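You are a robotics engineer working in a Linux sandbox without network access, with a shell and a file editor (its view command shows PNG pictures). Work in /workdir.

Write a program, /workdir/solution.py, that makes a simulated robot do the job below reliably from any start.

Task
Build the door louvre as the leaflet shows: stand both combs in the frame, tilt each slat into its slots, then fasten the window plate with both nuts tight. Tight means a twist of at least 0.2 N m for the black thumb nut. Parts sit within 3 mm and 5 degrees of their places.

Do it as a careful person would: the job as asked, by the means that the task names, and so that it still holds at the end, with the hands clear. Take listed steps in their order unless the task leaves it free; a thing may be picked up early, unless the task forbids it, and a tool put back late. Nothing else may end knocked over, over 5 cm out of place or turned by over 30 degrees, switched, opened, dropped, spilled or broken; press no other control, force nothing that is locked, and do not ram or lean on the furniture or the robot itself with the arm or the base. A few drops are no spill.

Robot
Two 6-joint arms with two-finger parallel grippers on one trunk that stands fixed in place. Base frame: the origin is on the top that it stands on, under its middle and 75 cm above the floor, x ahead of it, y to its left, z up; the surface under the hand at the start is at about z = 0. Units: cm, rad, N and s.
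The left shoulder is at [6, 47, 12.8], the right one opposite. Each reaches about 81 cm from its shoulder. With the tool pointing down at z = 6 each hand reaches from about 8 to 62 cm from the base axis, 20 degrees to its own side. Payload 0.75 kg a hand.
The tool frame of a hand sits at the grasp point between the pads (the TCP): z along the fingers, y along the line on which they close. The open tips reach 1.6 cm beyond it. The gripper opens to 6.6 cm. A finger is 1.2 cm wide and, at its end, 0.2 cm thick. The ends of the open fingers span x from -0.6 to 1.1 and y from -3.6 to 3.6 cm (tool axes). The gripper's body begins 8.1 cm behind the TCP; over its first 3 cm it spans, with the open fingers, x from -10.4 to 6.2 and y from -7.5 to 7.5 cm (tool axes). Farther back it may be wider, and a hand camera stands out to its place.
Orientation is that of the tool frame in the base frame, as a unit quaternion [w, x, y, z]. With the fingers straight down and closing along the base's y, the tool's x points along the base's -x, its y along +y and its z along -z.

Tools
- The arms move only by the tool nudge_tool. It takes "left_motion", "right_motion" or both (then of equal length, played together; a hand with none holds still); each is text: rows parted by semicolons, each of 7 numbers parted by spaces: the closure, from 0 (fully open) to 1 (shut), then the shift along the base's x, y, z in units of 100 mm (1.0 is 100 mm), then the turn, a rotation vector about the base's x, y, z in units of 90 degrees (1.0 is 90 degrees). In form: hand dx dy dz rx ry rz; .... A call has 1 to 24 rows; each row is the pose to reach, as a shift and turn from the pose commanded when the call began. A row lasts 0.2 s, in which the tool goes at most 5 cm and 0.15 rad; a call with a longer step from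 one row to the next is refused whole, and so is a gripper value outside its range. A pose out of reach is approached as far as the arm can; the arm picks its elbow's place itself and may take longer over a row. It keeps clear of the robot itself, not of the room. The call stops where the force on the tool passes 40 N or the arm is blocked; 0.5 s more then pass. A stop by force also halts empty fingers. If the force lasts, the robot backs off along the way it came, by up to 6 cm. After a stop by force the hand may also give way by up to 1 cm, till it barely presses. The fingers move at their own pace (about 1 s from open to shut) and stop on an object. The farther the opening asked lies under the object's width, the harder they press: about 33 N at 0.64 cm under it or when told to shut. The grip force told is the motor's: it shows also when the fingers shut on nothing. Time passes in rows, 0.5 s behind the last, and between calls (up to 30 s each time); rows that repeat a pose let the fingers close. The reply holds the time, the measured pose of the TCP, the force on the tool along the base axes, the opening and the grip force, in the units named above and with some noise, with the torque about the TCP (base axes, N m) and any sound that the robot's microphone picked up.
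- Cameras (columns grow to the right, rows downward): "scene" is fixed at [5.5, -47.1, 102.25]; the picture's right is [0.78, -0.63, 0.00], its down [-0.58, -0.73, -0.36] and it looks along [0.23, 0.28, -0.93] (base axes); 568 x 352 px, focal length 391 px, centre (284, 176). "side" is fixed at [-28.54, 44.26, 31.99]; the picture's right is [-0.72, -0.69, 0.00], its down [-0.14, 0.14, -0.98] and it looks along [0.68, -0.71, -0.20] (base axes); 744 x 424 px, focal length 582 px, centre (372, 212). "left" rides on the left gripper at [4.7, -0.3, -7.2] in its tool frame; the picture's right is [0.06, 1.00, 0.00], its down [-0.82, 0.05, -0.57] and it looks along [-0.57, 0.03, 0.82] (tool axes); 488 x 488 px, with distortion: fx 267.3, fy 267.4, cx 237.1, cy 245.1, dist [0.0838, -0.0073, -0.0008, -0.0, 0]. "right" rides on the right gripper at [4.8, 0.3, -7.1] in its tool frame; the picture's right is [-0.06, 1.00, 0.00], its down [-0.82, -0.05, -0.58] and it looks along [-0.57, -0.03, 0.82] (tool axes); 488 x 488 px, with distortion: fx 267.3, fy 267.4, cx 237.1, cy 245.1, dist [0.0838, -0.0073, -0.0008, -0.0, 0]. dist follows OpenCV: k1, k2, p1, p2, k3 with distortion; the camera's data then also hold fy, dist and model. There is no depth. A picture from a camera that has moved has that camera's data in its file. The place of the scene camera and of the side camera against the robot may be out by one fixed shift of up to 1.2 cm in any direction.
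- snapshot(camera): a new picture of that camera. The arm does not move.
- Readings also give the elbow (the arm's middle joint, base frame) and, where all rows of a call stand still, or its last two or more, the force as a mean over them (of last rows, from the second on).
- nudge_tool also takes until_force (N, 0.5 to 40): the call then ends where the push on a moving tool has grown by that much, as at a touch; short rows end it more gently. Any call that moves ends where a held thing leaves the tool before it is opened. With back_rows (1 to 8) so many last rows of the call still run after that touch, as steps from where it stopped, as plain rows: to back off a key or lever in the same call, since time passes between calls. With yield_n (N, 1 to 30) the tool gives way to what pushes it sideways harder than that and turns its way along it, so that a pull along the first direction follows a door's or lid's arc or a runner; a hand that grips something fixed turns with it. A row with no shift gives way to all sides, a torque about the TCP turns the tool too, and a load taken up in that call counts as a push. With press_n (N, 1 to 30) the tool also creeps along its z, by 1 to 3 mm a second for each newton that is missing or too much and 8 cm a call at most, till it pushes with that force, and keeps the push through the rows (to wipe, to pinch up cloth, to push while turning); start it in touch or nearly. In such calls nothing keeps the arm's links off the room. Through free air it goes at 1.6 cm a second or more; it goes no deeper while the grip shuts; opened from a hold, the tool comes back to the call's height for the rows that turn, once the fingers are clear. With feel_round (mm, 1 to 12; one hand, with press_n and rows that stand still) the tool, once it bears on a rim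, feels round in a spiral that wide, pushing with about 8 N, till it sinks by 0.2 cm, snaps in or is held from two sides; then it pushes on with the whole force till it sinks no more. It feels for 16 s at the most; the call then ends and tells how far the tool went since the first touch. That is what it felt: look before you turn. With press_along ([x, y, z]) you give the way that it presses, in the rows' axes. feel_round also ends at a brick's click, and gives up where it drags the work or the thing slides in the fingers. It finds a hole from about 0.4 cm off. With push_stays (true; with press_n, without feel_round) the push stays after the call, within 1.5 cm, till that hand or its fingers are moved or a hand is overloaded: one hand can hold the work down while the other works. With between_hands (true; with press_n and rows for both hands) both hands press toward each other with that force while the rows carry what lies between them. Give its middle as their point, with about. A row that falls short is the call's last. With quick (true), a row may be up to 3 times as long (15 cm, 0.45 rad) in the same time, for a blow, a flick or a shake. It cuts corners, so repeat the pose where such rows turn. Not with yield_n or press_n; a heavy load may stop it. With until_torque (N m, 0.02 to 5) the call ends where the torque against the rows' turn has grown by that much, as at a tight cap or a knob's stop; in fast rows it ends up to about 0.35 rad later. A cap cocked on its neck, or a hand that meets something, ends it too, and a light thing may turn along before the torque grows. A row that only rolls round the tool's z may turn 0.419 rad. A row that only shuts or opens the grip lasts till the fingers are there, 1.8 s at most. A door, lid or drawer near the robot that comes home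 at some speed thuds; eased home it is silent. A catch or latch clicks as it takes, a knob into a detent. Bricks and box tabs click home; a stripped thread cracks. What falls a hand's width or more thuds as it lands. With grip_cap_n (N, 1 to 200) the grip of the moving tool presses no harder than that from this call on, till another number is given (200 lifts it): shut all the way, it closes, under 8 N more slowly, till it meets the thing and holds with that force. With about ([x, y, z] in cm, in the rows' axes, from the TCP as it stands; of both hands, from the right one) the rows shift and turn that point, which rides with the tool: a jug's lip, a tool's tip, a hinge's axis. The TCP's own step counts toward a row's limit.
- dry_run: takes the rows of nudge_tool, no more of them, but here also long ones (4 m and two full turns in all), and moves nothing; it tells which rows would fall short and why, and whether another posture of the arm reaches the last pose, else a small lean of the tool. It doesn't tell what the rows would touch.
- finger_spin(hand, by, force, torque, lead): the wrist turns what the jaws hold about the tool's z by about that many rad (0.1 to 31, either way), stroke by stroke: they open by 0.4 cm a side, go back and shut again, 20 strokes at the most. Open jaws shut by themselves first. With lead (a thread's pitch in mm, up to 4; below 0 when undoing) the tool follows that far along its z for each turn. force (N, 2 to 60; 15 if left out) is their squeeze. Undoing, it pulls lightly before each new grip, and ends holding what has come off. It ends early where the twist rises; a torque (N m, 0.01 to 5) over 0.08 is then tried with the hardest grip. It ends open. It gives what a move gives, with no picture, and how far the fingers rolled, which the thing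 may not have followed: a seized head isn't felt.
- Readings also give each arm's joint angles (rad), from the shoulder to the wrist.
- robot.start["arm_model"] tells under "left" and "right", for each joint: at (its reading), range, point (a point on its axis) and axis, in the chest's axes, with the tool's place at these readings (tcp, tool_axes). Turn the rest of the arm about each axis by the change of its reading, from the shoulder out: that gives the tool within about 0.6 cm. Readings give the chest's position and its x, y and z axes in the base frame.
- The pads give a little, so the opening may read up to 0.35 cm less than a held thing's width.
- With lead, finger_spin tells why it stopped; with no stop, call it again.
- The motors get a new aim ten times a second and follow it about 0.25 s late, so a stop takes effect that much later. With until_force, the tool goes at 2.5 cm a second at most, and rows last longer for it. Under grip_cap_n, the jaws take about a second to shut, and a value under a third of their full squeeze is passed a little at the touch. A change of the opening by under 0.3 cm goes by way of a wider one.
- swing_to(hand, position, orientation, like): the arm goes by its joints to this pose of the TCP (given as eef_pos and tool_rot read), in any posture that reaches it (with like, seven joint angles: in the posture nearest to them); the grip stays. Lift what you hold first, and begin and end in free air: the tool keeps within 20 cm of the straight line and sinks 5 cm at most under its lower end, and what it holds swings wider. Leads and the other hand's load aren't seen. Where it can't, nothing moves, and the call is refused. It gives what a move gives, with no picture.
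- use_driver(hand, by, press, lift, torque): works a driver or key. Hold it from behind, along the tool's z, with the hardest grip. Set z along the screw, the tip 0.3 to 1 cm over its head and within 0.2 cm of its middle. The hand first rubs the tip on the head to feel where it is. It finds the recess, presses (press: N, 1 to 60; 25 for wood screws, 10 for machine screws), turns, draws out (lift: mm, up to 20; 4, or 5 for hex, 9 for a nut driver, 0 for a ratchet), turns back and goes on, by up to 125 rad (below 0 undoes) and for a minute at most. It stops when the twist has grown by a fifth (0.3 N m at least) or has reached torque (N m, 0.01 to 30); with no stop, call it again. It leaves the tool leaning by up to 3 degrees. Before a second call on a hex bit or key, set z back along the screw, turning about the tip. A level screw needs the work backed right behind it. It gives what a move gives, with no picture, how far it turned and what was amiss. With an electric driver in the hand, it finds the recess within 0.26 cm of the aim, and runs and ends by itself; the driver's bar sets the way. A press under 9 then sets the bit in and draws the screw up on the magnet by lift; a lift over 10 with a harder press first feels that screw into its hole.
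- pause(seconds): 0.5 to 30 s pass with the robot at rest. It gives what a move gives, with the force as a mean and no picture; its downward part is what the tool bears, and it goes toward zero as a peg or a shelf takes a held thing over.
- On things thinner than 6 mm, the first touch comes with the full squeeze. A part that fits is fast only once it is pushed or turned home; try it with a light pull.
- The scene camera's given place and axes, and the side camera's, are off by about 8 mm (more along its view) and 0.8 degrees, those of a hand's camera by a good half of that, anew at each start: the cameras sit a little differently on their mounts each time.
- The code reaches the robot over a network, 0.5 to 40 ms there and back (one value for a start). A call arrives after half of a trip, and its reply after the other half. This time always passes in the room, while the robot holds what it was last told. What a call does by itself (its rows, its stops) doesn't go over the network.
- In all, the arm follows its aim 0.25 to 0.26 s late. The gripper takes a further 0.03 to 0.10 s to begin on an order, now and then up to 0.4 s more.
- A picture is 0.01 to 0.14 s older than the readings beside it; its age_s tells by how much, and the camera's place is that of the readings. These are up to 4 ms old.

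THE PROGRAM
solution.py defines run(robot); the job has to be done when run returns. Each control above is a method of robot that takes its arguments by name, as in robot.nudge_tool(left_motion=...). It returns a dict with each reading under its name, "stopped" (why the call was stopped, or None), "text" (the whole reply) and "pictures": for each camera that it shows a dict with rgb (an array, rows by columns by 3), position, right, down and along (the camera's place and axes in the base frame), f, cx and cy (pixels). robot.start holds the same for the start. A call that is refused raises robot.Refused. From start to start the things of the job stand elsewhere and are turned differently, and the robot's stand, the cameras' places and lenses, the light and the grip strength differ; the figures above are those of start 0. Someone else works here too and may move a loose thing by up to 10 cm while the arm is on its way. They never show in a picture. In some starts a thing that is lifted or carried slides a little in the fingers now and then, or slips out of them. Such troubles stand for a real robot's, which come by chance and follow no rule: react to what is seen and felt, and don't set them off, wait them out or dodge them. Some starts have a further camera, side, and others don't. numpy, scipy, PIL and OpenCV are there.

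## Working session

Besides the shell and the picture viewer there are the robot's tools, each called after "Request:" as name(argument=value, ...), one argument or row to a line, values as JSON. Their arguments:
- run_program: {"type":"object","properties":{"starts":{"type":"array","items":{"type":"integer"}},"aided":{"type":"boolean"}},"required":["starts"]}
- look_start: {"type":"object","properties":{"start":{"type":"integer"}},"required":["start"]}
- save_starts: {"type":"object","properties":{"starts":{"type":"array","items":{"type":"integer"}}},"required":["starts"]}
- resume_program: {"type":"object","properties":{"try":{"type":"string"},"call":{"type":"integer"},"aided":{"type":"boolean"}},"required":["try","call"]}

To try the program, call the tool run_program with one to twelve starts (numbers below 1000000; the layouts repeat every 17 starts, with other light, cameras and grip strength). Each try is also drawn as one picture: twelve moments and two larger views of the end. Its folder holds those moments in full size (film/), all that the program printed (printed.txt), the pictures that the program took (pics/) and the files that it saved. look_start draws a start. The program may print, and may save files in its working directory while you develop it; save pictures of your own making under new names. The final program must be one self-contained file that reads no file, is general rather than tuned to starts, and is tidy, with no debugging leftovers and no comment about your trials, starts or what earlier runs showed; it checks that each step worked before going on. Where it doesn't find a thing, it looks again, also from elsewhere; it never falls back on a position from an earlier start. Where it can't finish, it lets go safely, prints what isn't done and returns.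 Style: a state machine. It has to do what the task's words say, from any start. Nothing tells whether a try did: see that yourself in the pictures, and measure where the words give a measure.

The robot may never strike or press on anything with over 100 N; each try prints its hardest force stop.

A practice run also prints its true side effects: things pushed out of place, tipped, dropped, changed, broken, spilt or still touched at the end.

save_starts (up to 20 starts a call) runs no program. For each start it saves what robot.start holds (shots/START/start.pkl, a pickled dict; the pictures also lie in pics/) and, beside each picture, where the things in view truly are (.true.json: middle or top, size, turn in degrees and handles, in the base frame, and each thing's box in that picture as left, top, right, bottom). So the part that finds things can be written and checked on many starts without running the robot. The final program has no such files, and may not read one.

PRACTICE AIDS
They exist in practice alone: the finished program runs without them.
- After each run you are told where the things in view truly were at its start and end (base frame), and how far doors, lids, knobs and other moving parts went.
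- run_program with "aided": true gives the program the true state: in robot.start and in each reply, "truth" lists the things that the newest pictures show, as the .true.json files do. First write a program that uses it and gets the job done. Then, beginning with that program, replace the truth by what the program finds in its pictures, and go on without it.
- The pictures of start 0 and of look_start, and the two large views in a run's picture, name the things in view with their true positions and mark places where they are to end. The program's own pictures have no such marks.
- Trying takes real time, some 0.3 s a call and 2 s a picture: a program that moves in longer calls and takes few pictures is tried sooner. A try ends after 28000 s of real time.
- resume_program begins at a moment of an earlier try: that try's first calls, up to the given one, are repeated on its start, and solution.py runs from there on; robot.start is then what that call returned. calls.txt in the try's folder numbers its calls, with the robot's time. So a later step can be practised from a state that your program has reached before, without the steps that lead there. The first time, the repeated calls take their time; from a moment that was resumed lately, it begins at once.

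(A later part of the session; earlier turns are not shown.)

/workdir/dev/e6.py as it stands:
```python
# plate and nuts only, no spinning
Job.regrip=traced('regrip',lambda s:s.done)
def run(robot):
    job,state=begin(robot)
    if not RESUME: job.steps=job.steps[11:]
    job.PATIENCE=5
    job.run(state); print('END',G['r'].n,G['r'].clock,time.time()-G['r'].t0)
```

View /workdir/runs/016_start19/film.png

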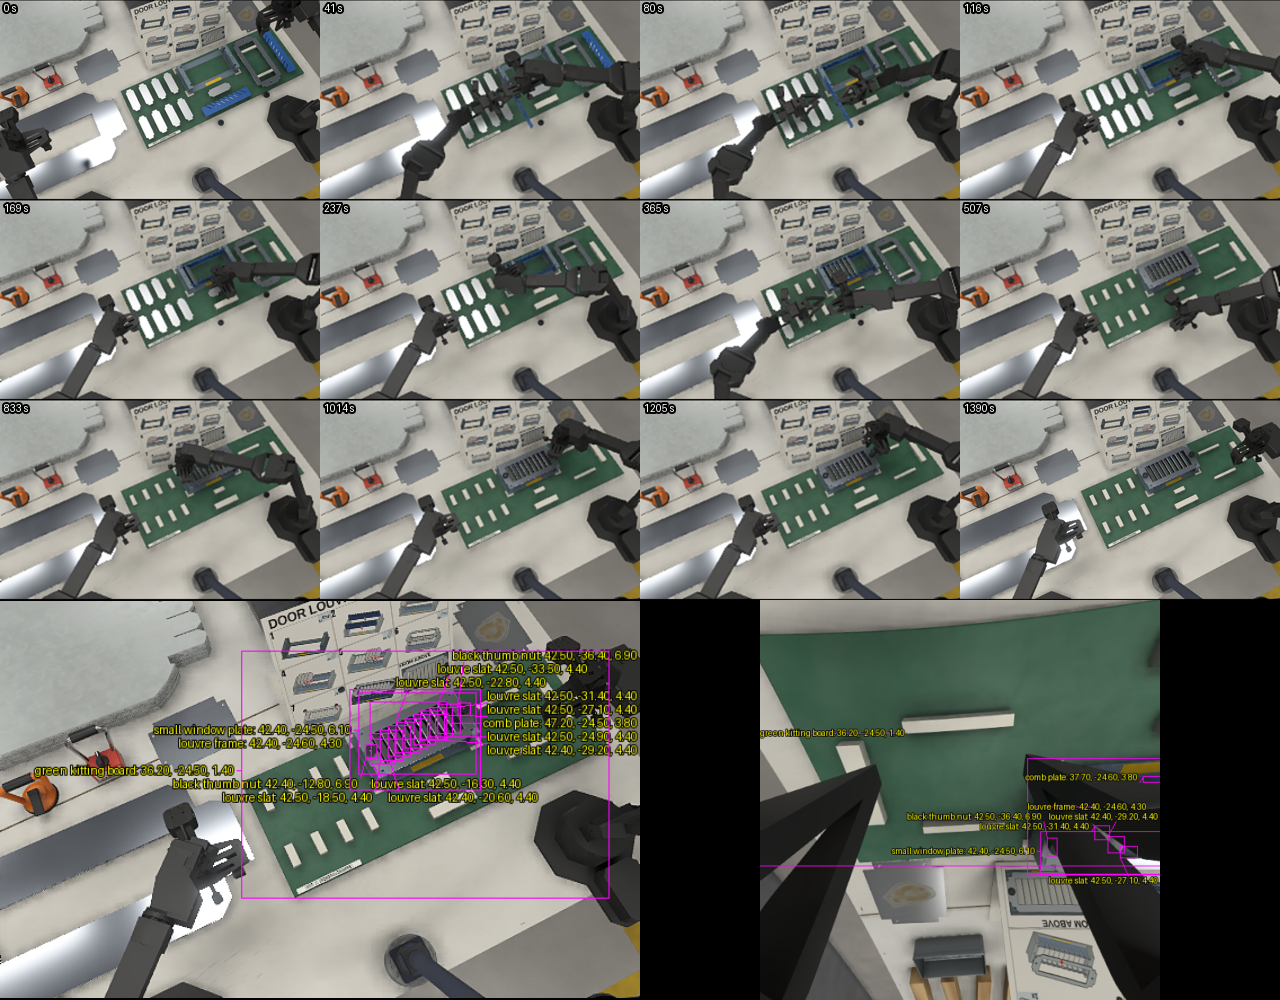

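```bash
cd /workdir; awk '/== choose call 38[0-9]/,/== regrip/' runs/016_start19/printed.txt | grep -v " move  l" | cut -c1-160 | head -60; echo; grep -n "Setback" runs/016_start29/printed.txt
```

```text
== choose call 385 t 881 real 1630 steps left 1
== pick call 385 t 881 real 1630 steps left 1
Setback in pick: no hand can take the part as it lies
== recover call 385 t 881 real 1631 steps left 1
== pick call 385 t 881 real 1631 steps left 1
Setback in pick: no hand can take the part as it lies
== recover call 385 t 881 real 1631 steps left 1
== search call 385 t 881 real 1631 steps left 1
 386 883.4 move  r [-0.12  0.05  0.03 -0.17 -0.    0.04] F [3.7 2.1 1.1] w 6.58
 387       look  r 0.90 1061 [-0.1  -0.06  0.04  0.07  0.02  0.  ]
           find    []
 388 885.6 move  r [-0.08 -0.01  0.01 -0.06 -0.13  0.12] F [1.5 2.  0.7] w 6.58
 389       look  r 0.89 1065 [-0.04 -0.04  0.02  0.01  0.08 -0.09]
           find    ['0.30 [ 36.  -12.8   2.5] 72', '0.16 [ 37.  -31.5   7.6] 60']
 390 889.4 move  r [-0.07 -0.01  0.08  0.29  0.03 -0.24] F [-3.4 -1.8 -1. ] w 6.58
 391       look  r 0.93 953 [ 0.05 -0.    0.07 -0.18  0.04  0.13]
           find    []
 392 894.6 move  r [ 0.11  0.39  0.08 -0.03 -0.11 -0.24] F [0.9 1.7 0.4] w 6.58
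 393       look  r 0.86 1190 [-0.2   0.    0.05 -0.04  0.14 -0.09]
           find    ['0.73 [ 35.3 -22.    2.5] 45', '0.55 [ 35.4 -22.    2.4] 134', '0.42 [ 19.8 -42.6   1.2] 25', '0.37 [ 19.7 -42.6   1.1] 26']
== pick call 393 t 895 real 1658 steps left 1
 394 900.3 move  r [-0.1  -0.23 -0.14 -0.35  0.3  -0.27] F [-0.5 -1.7 -1.4] w 6.58
 395       look  r 0.86 1054 [ 0.02  0.03  0.13 -0.12  0.32 -0.08]
           find    ['0.48 [ 38.2 -18.9   7.9] 66', '0.28 [ 38.1 -18.8   7.2] 141', '0.16 [ 47.2 -24.3   7.4] 23', '0.08 [ 47.  -24.1   7. ] 30']
           meas    0.75 52 [ 0.14 -0.1   0.33  8.42  0.44  0.04]
Setback in pick: the part is not where it was
== recover call 395 t 900 real 1668 steps left 1
== search call 395 t 900 real 1668 steps left 1
 396 904.1 move  r [-0.01 -0.19 -0.04  0.18 -0.13  0.36] F [-1.4 -2.4 -0.6] w 6.58
 397       look  r 0.87 954 [-0.04  0.08 -0.05  0.19  0.14 -0.07]
           find    ['0.38 [ 46.4 -30.3   7.7] 50', '0.37 [ 35.6 -12.8   2.4] 101', '0.26 [ 35.6 -13.    2.4] 78', '0.22 [ 46.6 -30.4   7.6] 133']
 398 907.5 move  r [ 0.04  0.1   0.17  0.23  0.   -0.17] F [2.4 0.8 0.9] w 6.58
 399       look  r 0.88 996 [-0.13 -0.05  0.05  0.01  0.11 -0.04]
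           find    ['0.38 [ 36.1 -12.9   2.6] 88', '0.33 [ 45.8 -34.    7.2] 135', '0.32 [ 36.1 -12.9   2.5] 90', '0.19 [ 37.  -29.6   7.5] 60']
 400 911.7 move  r [-0.09 -0.02  0.09 -0.18  0.09  0.16] F [-3.1 -2.  -1.1] w 6.58
 401       look  r 0.89 858 [ 0.01  0.02  0.06 -0.35  0.09  0.02]
           find    []
 402 916.3 move  r [-0.03  0.08  0.1   0.08  0.25 -0.06] F [1.5 0.9 0.6] w 6.58
 403       look  r 0.83 1401 [-0.11 -0.04 -0.02 -0.06  0.1  -0.09]
           find    ['0.79 [ 20.2 -43.    1. ] 0', '0.73 [ 20.3 -43.1   0.9] 1', '0.69 [ 35.3 -22.9   2.5] 45', '0.69 [ 35.5 -22.9   2.4] 44']
== pick call 403 t 916 real 1697 steps left 1
 404 921.3 move  r [-0.28  0.1  -0.1   0.09  0.83  0.12] F [0.4 0.8 0.8] w 6.58
 405       look  r 0.89 16 [-0.04 -0.13 -0.02  0.15 -0.05  0.  ]
           find    ['0.76 [ 20.1 -43.    1. ] 0', '0.70 [ 20.1 -43.    0.9] 7', '0.40 [ 20.5 -43.1   2.3] 21', '0.30 [ 21.3 -43.3   2.7] 95']
 406 925.7 move  r [-0.1  -0.16 -0.11 -0.08  0.29 -0.15] F [ 0.9 -0.3  1.9] w 3.86
 407 926.9 move  r [-0.07  0.01 -0.07 -0.11 -0.06 -0.04] F [ 0.3 -0.5  1.1] w 3.86
 408 928.0 grip  r [-0.03  0.02 -0.05  0.01  0.11 -0.  ] F [ 1.7 -1.1  3.3] w 2.5
 409 929.4 move  r [ 0.23 -0.04  0.08 -0.05 -0.63  0.32] F [ 0.   0.9 -1.4] w 2.5
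== carry_on call 409 t 929 real 1716 steps left 1
== thread call 409 t 929 real 1716 steps left 1
 410 932.2 move  r [-0.22  0.04 -0.1   0.18  0.02  0.01] F [-2.4 -0.4 -0.9] w 2.5
 411       look  r 0.97 277 [-0.02 -0.07  0.06  0.04 -0.02  0.09]
           frame           [ 0.01  0.08 -0.06  0.01 -0.06 -0.12] tot [-0.03 -0.03 -0.03  0.01 -0.   -0.04]
           meas    0.53 17 [ 0.02 -0.03 -0.1   0.05  2.71  0.  ]
Setback in thread: the part does not show in the fingers
== recover call 411 t 932 real 1723 steps left 1
== carry_on call 411 t 932 real 1723 steps left 1
== thread call 411 t 932 real 1723 steps left 1
 412 933.5 move  r [ 0.05 -0.   -0.   -0.16 -0.09 -0.1 ] F [-2.8 -0.1 -1.1] w 2.5
 413       look  r 0.98 298 [-0.09  0.04  0.01 -0.04  0.08 -0.07]

78:Setback in check: the part is short of its seat
88:Setback in slide_home: the part did not slide home
487:Setback in hand_over: the part does not show in the fingers
641:Setback in hand_over: the part does not show in the fingers
```

```bash
cd /workdir; wc -l src/*.py dev/dbg.py dev/e6.py; cat src/00_head.py src/30_arm.py
```

```text
   118 src/00_head.py
   102 src/10_shapes.py
   167 src/12_kit.py
   215 src/20_vision.py
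   413 src/30_arm.py
   139 src/40_bench.py
   126 src/45_search.py
    65 src/50_grips.py
   579 src/60_job.py
   113 dev/dbg.py
     7 dev/e6.py
  2044 total
"""Builds the door louvre: two combs, nine slats, the window plate and two thumb nuts.

Every part is located by fitting its known outline to the edges in a camera picture. The same
fits calibrate the arms, whose readings are some degrees off. A state machine takes the steps in
the leaflet's order and checks each before the next. Lengths are in cm, poses are 4 x 4 matrices.
"""
import itertools

import cv2
import numpy as np
from scipy.spatial.distance import cdist
from scipy.spatial.transform import Rotation

# ---------------------------------------------------------------------------------------------
# Poses
# ---------------------------------------------------------------------------------------------

DEG = np.pi / 180
EX, EY, EZ = np.eye(3)


def unit(v):
    v = np.asarray(v, float)
    return v / (np.linalg.norm(v, axis=-1, keepdims=True) + 1e-12)


def shift(x=0.0, y=0.0, z=0.0):
    pose = np.eye(4)
    pose[:3, 3] = x, y, z
    return pose


def turn(vector):
    pose = np.eye(4)
    pose[:3, :3] = cv2.Rodrigues(np.asarray(vector, float))[0]
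    return pose


def rx(degrees):
    return turn(EX * degrees * DEG)


def ry(degrees):
    return turn(EY * degrees * DEG)


def rz(degrees):
    return turn(EZ * degrees * DEG)


def axes(x, y, z, origin=(0, 0, 0)):
    """The pose with these axes, made exactly square."""
    u, _, v = np.linalg.svd(np.array([x, y, z], float).T)
    pose = shift(*origin)
    pose[:3, :3] = u @ v
    return pose


def inv(pose):
    out = np.eye(4)
    out[:3, :3] = pose[:3, :3].T
    out[:3, 3] = -pose[:3, :3].T @ pose[:3, 3]
    return out


def carry(pose, points):
    return np.asarray(points, float) @ pose[:3, :3].T + pose[:3, 3]


def rotvec(pose):
    return Rotation.from_matrix(pose[:3, :3]).as_rotvec()


def twist(six):
    """The pose for a shift and a rotation vector."""
    return shift(*six[:3]) @ turn(six[3:])


def untwist(pose):
    return np.r_[pose[:3, 3], rotvec(pose)]


def gap(a, b):
    """The shift and turn, along the outer axes, that take pose a to pose b."""
    return np.r_[b[:3, 3] - a[:3, 3], rotvec(b @ inv(a))]


def distance(a, b):
    return np.linalg.norm(b[:3, 3] - a[:3, 3])


def moved(pose, six):
    """The pose shifted, and turned about its own origin, along the outer axes."""
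    out = turn(six[3:]) @ pose
    out[:3, 3] = pose[:3, 3] + six[:3]
    return out


def skew(v):
    return np.array([[0, -v[2], v[1]], [v[2], 0, -v[0]], [-v[1], v[0], 0]])


def adjoint(pose):
    """Takes a small twist in the pose's own frame to the outer frame."""
    out = np.zeros((6, 6))
    out[:3, :3] = out[3:, 3:] = pose[:3, :3]
    out[:3, 3:] = skew(pose[:3, 3]) @ pose[:3, :3]
    return out


def spread(cm, degrees):
    """A pose's covariance from its deviations, given as one number or one for each axis."""
    return np.diag(np.r_[np.ones(3) * cm, np.ones(3) * np.asarray(degrees) * DEG] ** 2)


DOWN = axes(-EX, EY, -EZ)
HALF_TURNS = [shift(), ry(180), rx(180), rz(180)]



# ---------------------------------------------------------------------------------------------
# The arms
# ---------------------------------------------------------------------------------------------

class Trouble(Exception):
    """A step did not work. The message says how; the remedy is the state to go on with, if there is a special one."""

    def __init__(self, message, remedy=None):
        super().__init__(message)
        self.remedy = remedy


def crowding(points):
    """How far ahead these points have to move to keep clear of the robot's mast and the arms' bases."""
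    lack = 0
    for x, y, radius, height in ((0, 0, 8, 99), (6, 47, 12, 22), (6, -47, 12, 22)):
        depth = np.sqrt(np.maximum(radius ** 2 - (points[..., 1] - y) ** 2, 0))
        inside = (depth > 0) & (points[..., 2] < height)
        lack = np.maximum(lack, (inside * (x + depth - points[..., 0])).max(-1))
    return lack


class Linkage:
    """An arm as its readings describe it. Joints: waist, shoulder, elbow, forearm, wrist, roll."""

    AXES = (EZ, EY, EY, EZ, EY, EZ)
    USED = [0, 1, 3, 4, 5, 6]

    def __init__(self, start, side):
        model = start["arm_model"][side]
        at, point, self.range = (np.array(model[key])[self.USED] for key in ("at", "point", "range"))
        way = np.sign(model["axis"][0][2])
        self.sense = np.array([way, 1, 1, way, 1, way])
        self.shoulder = point[1] + EZ * start["chest position"][2]
        self.upper = (point[2] - point[1]) @ (turn(EZ * way * at[0]) @ turn(EY * at[1]))[:3, :3]
        self.fore = np.linalg.norm(point[4] - point[2])
        self.hand = np.linalg.norm(model["tcp"] - point[4])
        self.links = [shift(*self.shoulder), shift(), shift(*self.upper), shift(z=self.fore), shift(), shift()]

    def frames(self, joints):
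        frames, pose = [], np.eye(4)
        for link, axis, angle in zip(self.links, self.AXES, joints):
            pose = pose @ link @ turn(axis * angle)
            frames.append(pose)
        return frames + [pose @ shift(z=self.hand)]

    def forward(self, joints):
        return self.frames(joints)[-1]

    def backward(self, pose):
        x, y, z = pose[:3, 3] - self.hand * pose[:3, 2] - self.shoulder
        upper, tilt = np.linalg.norm(self.upper), np.arctan2(self.upper[0], self.upper[2])
        bend = np.arccos(np.clip((x * x + y * y + z * z - upper ** 2 - self.fore ** 2)
                                 / (2 * upper * self.fore), -1, 1))
        line = np.arctan2(np.hypot(x, y), z) - np.arctan2(self.fore * np.sin(bend), upper + self.fore * np.cos(bend))
        waist = np.arctan2(y, x)
        wrist = (turn(EZ * waist) @ turn(EY * (line + bend))).T @ pose
        return np.array([waist, line - tilt, bend + tilt, np.arctan2(wrist[1, 2], wrist[0, 2]),
                         np.arccos(np.clip(wrist[2, 2], -1, 1)), np.arctan2(wrist[2, 1], -wrist[2, 0])])

    def margin(self, joints):
        """How far the joints are from their stops, a stretched elbow and a straight wrist."""
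        low, high = self.range.T
        return min((joints - low).min(), (high - joints).min(), joints[2] - 0.5, joints[4] - 0.3)

    def weights(self, joints):
        """About what the arm's own weight loads each joint with, in N m."""
        frames = self.frames(joints)
        elbow, wrist, tool = (frames[i][:3, 3] for i in (2, 4, 6))
        masses = [(0.8, (self.shoulder + elbow) / 2, 1), (0.7, (elbow + wrist) / 2, 2), (0.9, (wrist + tool) / 2, 5)]
        loads = np.zeros(6)
        for j, (frame, axis) in enumerate(zip(frames, self.AXES)):
            x, y, _ = sum(mass * (place - frame[:3, 3]) for mass, place, last in masses if last >= j)
            loads[j] = 0.098 * (frame[:3, :3] @ axis) @ (-y, x, 0)
        return loads


class Calibration:
    """A Kalman filter for what the readings miss: joint zeros, sag, the arm's place, the camera's mount."""

    ZEROS, SAG, PLACE, MOUNT = slice(0, 6), slice(6, 12), slice(12, 18), slice(18, 24)
    PIVOT = shift(35, -15, 0)

    def __init__(self, linkage, mount):
        self.linkage, self.nominal_mount = linkage, mount
        self.state = np.zeros(24)
        self.cov = np.diag(np.r_[0.01, 0.012, 0.012, 0.03, 0.03, 0.06, 0, 0.001, 0.003, 0.006, 0.006, 0,
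                                 1.6, 1.6, 0.4, 0.01, 0.01, 0.015, 0.4, 0.4, 0.4, 0.007, 0.007, 0.007] ** 2)

    def place(self, state):
        return self.PIVOT @ twist(state[self.PLACE]) @ inv(self.PIVOT)

    def mount(self, state=None):
        return self.nominal_mount @ twist((self.state if state is None else state)[self.MOUNT])

    def tool(self, joints, state=None, loads=None):
        state = self.state if state is None else state
        loads = self.linkage.weights(joints) if loads is None else loads
        return self.place(state) @ self.linkage.forward(joints + state[self.ZEROS] + state[self.SAG] * loads)

    def joints(self, tool):
        true = self.linkage.backward(inv(self.place(self.state)) @ tool)
        return true - self.state[self.ZEROS] - self.state[self.SAG] * self.linkage.weights(true)

    def camera_model(self, joints):
        loads = self.linkage.weights(joints)
        return lambda state: self.tool(joints, state, loads) @ self.mount(state)

    @staticmethod
    def slopes(model, state):
        into = inv(model(state))
        changes = np.array([into @ model(state + 1e-5 * step) for step in np.eye(len(state))])
        return np.c_[changes[:, :3, 3], changes[:, 2, 1], changes[:, 0, 2], changes[:, 1, 0]].T / 1e-5

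    def doubt(self, model):
        """The covariance of the pose that the model gives, in that pose's frame."""
        slopes = self.slopes(model, self.state)
        return slopes @ self.cov @ slopes.T

    def learn(self, model, seen, noise):
        state = self.state
        for _ in range(2):
            slopes = self.slopes(model, state)
            gain = self.cov @ slopes.T @ np.linalg.inv(slopes @ self.cov @ slopes.T + noise)
            state = self.state + gain @ (untwist(inv(model(state)) @ seen) + slopes @ (state - self.state))
        self.state, self.cov = state, self.cov - gain @ slopes @ self.cov


class Friction:
    """A Kalman filter for how far each joint's command has to lead it, moving up or down."""

    def __init__(self):
        self.state = np.r_[np.zeros(7), np.full(4, -0.003), 0, 0.005, 0.012, 0.009, 0.0035, 0.0035, 0.005]
        self.cov = np.diag(np.repeat([0.004, 0.002, 0.002], 6) ** 2)

    @staticmethod
    def terms(loads, way):
        return np.c_[np.eye(6), np.diag(loads), np.diag(way)]

    def lead(self, loads, way):
        return self.terms(loads, way) @ self.state

    def way(self, loads, lead):
        """Where each joint stands in its dead band, from -1 to 1."""
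        return np.clip((lead - self.lead(loads, np.zeros(6))) / np.maximum(self.state[12:], 0.002), -1, 1)

    def learn(self, loads, way, lead, travel, noise):
        self.cov[:6, :6] += np.eye(6) * (0.0007 + 0.002 * min(travel, 1.0)) ** 2
        pushed = np.abs(way) == 1
        terms = self.terms(loads, way)[pushed]
        gain = self.cov @ terms.T @ np.linalg.inv(terms @ self.cov @ terms.T + noise[np.ix_(pushed, pushed)])
        self.state = self.state + gain @ (lead[pushed] - terms @ self.state)
        self.cov = self.cov - gain @ terms @ self.cov


class Arm:
    """One arm. Its poses are true ones, in the kit's world; load is the part that it holds."""

    OPEN = 6.6
    DEAD = np.array([0.001, 0.001, 0.001, 0.003, 0.002, 0.004])

    def __init__(self, start, side):
        self.side, self.linkage, self.friction, self.load = side, Linkage(start, side), Friction(), None
        self.read(start)
        self.command, self.opening, self.aim, self.adrift = self.told, self.OPEN, self.joints, True
        self.calibration = Calibration(self.linkage, inv(self.told) @ View(start["pictures"][side]).told)

    def read(self, reply):
        w, x, y, z = reply[self.side + "_tool_rot"]
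        self.told = shift(*reply[self.side + "_eef_pos"]) @ turn(Rotation.from_quat([x, y, z, w]).as_rotvec())
        self.joints = self.linkage.backward(self.told)
        self.width, self.squeeze = reply[self.side + "_gripper_width"], reply[self.side + "_grasp_force"]
        self.force = np.array(reply[self.side + "_force"])

    @property
    def pose(self):
        return self.calibration.tool(self.joints)

    @property
    def camera(self):
        return self.pose @ self.calibration.mount()

    def margin(self, *poses):
        return min(self.linkage.margin(self.calibration.joints(pose)) for pose in poses)

    def miss(self, pose):
        """How far the fingertips are from where this pose would put them."""
        return carry(self.pose, TIP) - carry(pose, TIP)

    def points(self):
        """Points on the hand and its load, in the tool's frame."""
        load = [carry(self.load.grip, self.load.shape.table[::12, :3])] if self.load else []
        return np.vstack([hand_points(self.width), *load])

    def path(self):
        return Path(self)

    def lose_command(self):
        """After a stop, or a call that moves the arm by itself, its command is only known roughly."""
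        self.command, self.aim, self.adrift = self.told, self.joints, True

    def commands(self, path):
        """The poses to command so that the joints, in spite of their friction, follow the path."""
        way = self.friction.way(self.linkage.weights(self.joints), self.linkage.backward(self.command) - self.joints)
        anchor, pushed, rows = self.joints, np.zeros(6), []
        for joints, opening in path:
            moving = np.abs(joints - anchor) > np.where((joints - anchor) * pushed > 0, 0, self.DEAD)
            way = np.where(moving, np.sign(joints - anchor), way)
            anchor, pushed = np.where(moving, joints, anchor), np.where(moving, way, pushed)
            lead = self.friction.lead(self.linkage.weights(anchor), way)
            rows.append((self.linkage.forward(anchor + lead), opening, pushed, joints))
        return rows

    def learn_friction(self, pushed, travel):
        """The tool's aim scatters in its turn about the TCP, which is no friction and is weighed less."""
        turns = np.array([self.linkage.backward(self.told @ turn(0.004 * axis)) - self.joints for axis in np.eye(3)])
        lead = self.linkage.backward(self.command) - self.joints
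        self.friction.learn(self.linkage.weights(self.joints), pushed, lead, travel,
                            turns.T @ turns + np.eye(6) * 0.0012 ** 2)


class Path(list):
    """An arm's rows of (joints, opening), built up from where it was last aimed."""

    def __init__(self, arm):
        super().__init__()
        self.arm, self.joints, self.opening = arm, arm.aim, arm.opening

    @property
    def end(self):
        return self.arm.calibration.tool(self.joints)

    def add(self, joints):
        self.joints = joints
        self.append((joints, self.opening))
        return self

    def to(self, pose):
        return self.add(self.arm.calibration.joints(pose))

    def swing(self, pose, terrain):
        """Goes there by the joints, easing in and out, and farther ahead or higher where something is in the way."""
        calibration, parts, points = self.arm.calibration, np.linspace(0, 1, 21), self.arm.points()
        change = calibration.joints(pose) - self.joints
        poses = [calibration.tool(self.joints + change * part) for part in parts]
        tents = np.minimum(parts / parts[1:-1, None], (1 - parts) / (1 - parts[1:-1, None]))
        for way, need in ((EX, crowding), (EZ, lambda cloud: 2.0 - terrain.clearance(cloud))):
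            lack = np.maximum(need(np.array([carry(p, points) for p in poses])), 0)
            lack = np.maximum(lack - lack[0] * (1 - parts) ** 4 - lack[-1] * parts ** 4, 0)
            bulge = (lack[1:-1, None] * np.sin(tents * np.pi / 2)).max(0)
            poses = [shift(*way * size) @ p for size, p in zip(bulge, poses)]
        steps = np.linalg.norm(np.array([gap(a, b) for a, b in zip(poses, poses[1:])]).reshape(-1, 2, 3), axis=2)
        rows = np.r_[0, np.cumsum((steps / (4.3, 0.138)).max(1) + 1e-6)]
        speeds = np.r_[0.5, np.ones(max(int(np.ceil(rows[-1])) - 1, 0)), 0.5]
        joints = np.array([calibration.joints(p) for p in poses])
        for row in np.cumsum(speeds) / speeds.sum() * rows[-1]:
            self.add(np.array([np.interp(row, rows, angles) for angles in joints.T]))
        return self

    def line(self, pose, step=1.5):
        """Goes there straight, by rows of this length."""
        start = self.end
        six = gap(start, pose)
        count = int(np.ceil(max(np.linalg.norm(six[:3]) / step, np.linalg.norm(six[3:]) / 0.13, 0.01) - 0.005))
        for part in np.arange(1, count + 1) / count:
            self.to(moved(start, six * part))
        return self

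    def by(self, vector, step=1.5):
        return self.line(shift(*vector) @ self.end, step)

    def back(self, distance, step=1.5):
        return self.line(self.end @ shift(z=-distance), step)

    def wait(self, rows=1):
        for _ in range(rows):
            self.add(self.joints)
        return self

    def fingers(self, opening):
        """Sets the opening from the next row on."""
        self.opening = min(opening, self.arm.OPEN)
        return self


class Body:
    """Both arms: plays their paths and keeps track of what was commanded."""

    def __init__(self, robot):
        self.robot = robot
        self.left, self.right = self.arms = [Arm(robot.start, side) for side in ("left", "right")]

    def other(self, arm):
        return self.left if arm is self.right else self.right

    def take(self, reply):
        for arm in self.arms:
            arm.read(reply)
        return reply

    def anchor(self, arm):
        """Gives the arm a known command again."""
        joints = arm.joints + arm.friction.lead(arm.linkage.weights(arm.joints), np.zeros(6))
        command = arm.linkage.forward(joints)
        x, y, z, w = Rotation.from_matrix(command[:3, :3]).as_quat()
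        try:
            self.take(self.robot.swing_to(hand=arm.side, position=command[:3, 3].tolist(), orientation=[w, x, y, z],
                                          like=np.insert(joints * arm.linkage.sense, 2, 0.0).tolist()))
        except self.robot.Refused:
            return
        arm.command, arm.aim, arm.adrift = command, arm.joints, False

    def play(self, *paths, **options):
        """Plays the paths together; gives the joints' last ways, or None if the robot stopped."""
        rows = {path.arm: self.within_limits(path.arm, path.arm.commands(path)) for path in paths if path}
        count = max(map(len, rows.values()), default=0)
        for first in range(0, count, 24):
            chunks = {arm: [mine[min(i, len(mine) - 1)] for i in range(first, min(first + 24, count))]
                      for arm, mine in rows.items()}
            motions = {arm.side + "_motion": self.motion(arm, chunk) for arm, chunk in chunks.items()}
            reply = self.take(self.robot.nudge_tool(**motions, **options))
            stopped = reply["stopped"] or "out of reach" in reply["text"]
            for arm, chunk in chunks.items():
                arm.command, arm.opening, _, arm.aim = chunk[-1]
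                if stopped:
                    arm.lose_command()
            if stopped:
                return None
        return {arm: mine[-1][2] for arm, mine in rows.items()}

    def move(self, *paths):
        """Plays paths through free air."""
        for path in paths:
            if path.arm.adrift:
                self.anchor(path.arm)
        before = {arm: arm.joints for arm in self.arms}
        ways = self.play(*self.staggered(*paths) if len(paths) == 2 else paths)
        if ways is None:
            raise Trouble("a move was stopped")
        for arm, pushed in ways.items():
            if np.linalg.norm(arm.miss(arm.calibration.tool(arm.aim))) > 2.0:
                arm.lose_command()
                raise Trouble("the %s hand fell short" % arm.side)
            arm.learn_friction(pushed, np.abs(arm.joints - before[arm]).max())

    def push(self, path, **options):
        """Plays a path that may meet something; gives how far the fingertips are from its end."""
        self.play(path, **options)
        path.arm.aim = path.arm.joints
        return path.arm.miss(path.end)

    def approach(self, path, pose, way, within):
        """Comes to the pose along the way, and once more while the fingertips are not within reach of it."""
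        for _ in range(3):
            self.move(path.line(shift(*-way) @ pose).line(pose, 0.5))
            if np.linalg.norm(path.arm.miss(pose)) < within:
                break
            path = path.arm.path()

    def grip(self, arm, opening):
        """Moves the fingers alone and waits for them."""
        arm.opening = min(opening, arm.OPEN)
        motion = self.motion(arm, [(arm.command, arm.opening)])
        if self.take(self.robot.nudge_tool(**{arm.side + "_motion": motion}))["stopped"]:
            arm.lose_command()
        arm.aim = arm.joints

    def spin(self, arm, angle, **options):
        """Turns a nut with the fingers; tells whether the twist rose to the torque asked for."""
        reply = self.take(self.robot.finger_spin(hand=arm.side, by=angle, lead=PITCH_MM * np.sign(angle), **options))
        arm.lose_command()
        arm.opening = arm.width
        return "torque" in (reply["stopped"] or "")

    @staticmethod
    def staggered(first, second):
        """Lets one of two paths wait as long as it takes for the hands to keep apart."""
        clouds = [[carry(path.arm.calibration.tool(joints), path.arm.points())
                   for joints in [path.arm.aim] + [row[0] for row in path]] for path in (first, second)]
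        apart = np.array([[cdist(a, b).min() for b in clouds[1]] for a in clouds[0]])
        time = np.arange(len(first) + len(second) + 1)

        def merit(delay):
            rows = np.clip(time + min(delay, 0), 0, len(first)), np.clip(time - max(delay, 0), 0, len(second))
            return np.minimum(apart[rows], 5).min() - 0.01 * max(len(first) - min(delay, 0), len(second) + max(delay, 0))

        delay = max(range(-len(second), len(first) + 1), key=merit)
        late = second if delay > 0 else first
        late[:0] = [(late.arm.aim, late.arm.opening)] * abs(delay)
        return first, second

    @staticmethod
    def within_limits(arm, rows):
        """Splits the rows that are longer than the robot takes."""
        out, last = [], arm.command
        for pose, *rest in rows:
            six = gap(last, pose)
            count = int(max(np.linalg.norm(six[:3]) / 4.9, np.linalg.norm(six[3:]) / 0.148)) + 1
            out += [(moved(last, six * (i + 1) / count), *rest) for i in range(count)]
            last = pose
        return out

    @staticmethod
    def motion(arm, rows):
        """The rows as nudge_tool takes them, with turns that run on past half a circle."""
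        lines, last = [], np.zeros(3)
        for pose, opening, *_ in rows:
            step, spin = gap(arm.command, pose).reshape(2, 3)
            last = min(spin, spin - 2 * np.pi * unit(spin), key=lambda option: np.linalg.norm(option - last))
            lines.append(" ".join("%.6f" % value for value in (1 - opening / arm.OPEN, *step / 10, *last / (90 * DEG))))
        return ";".join(lines)
```

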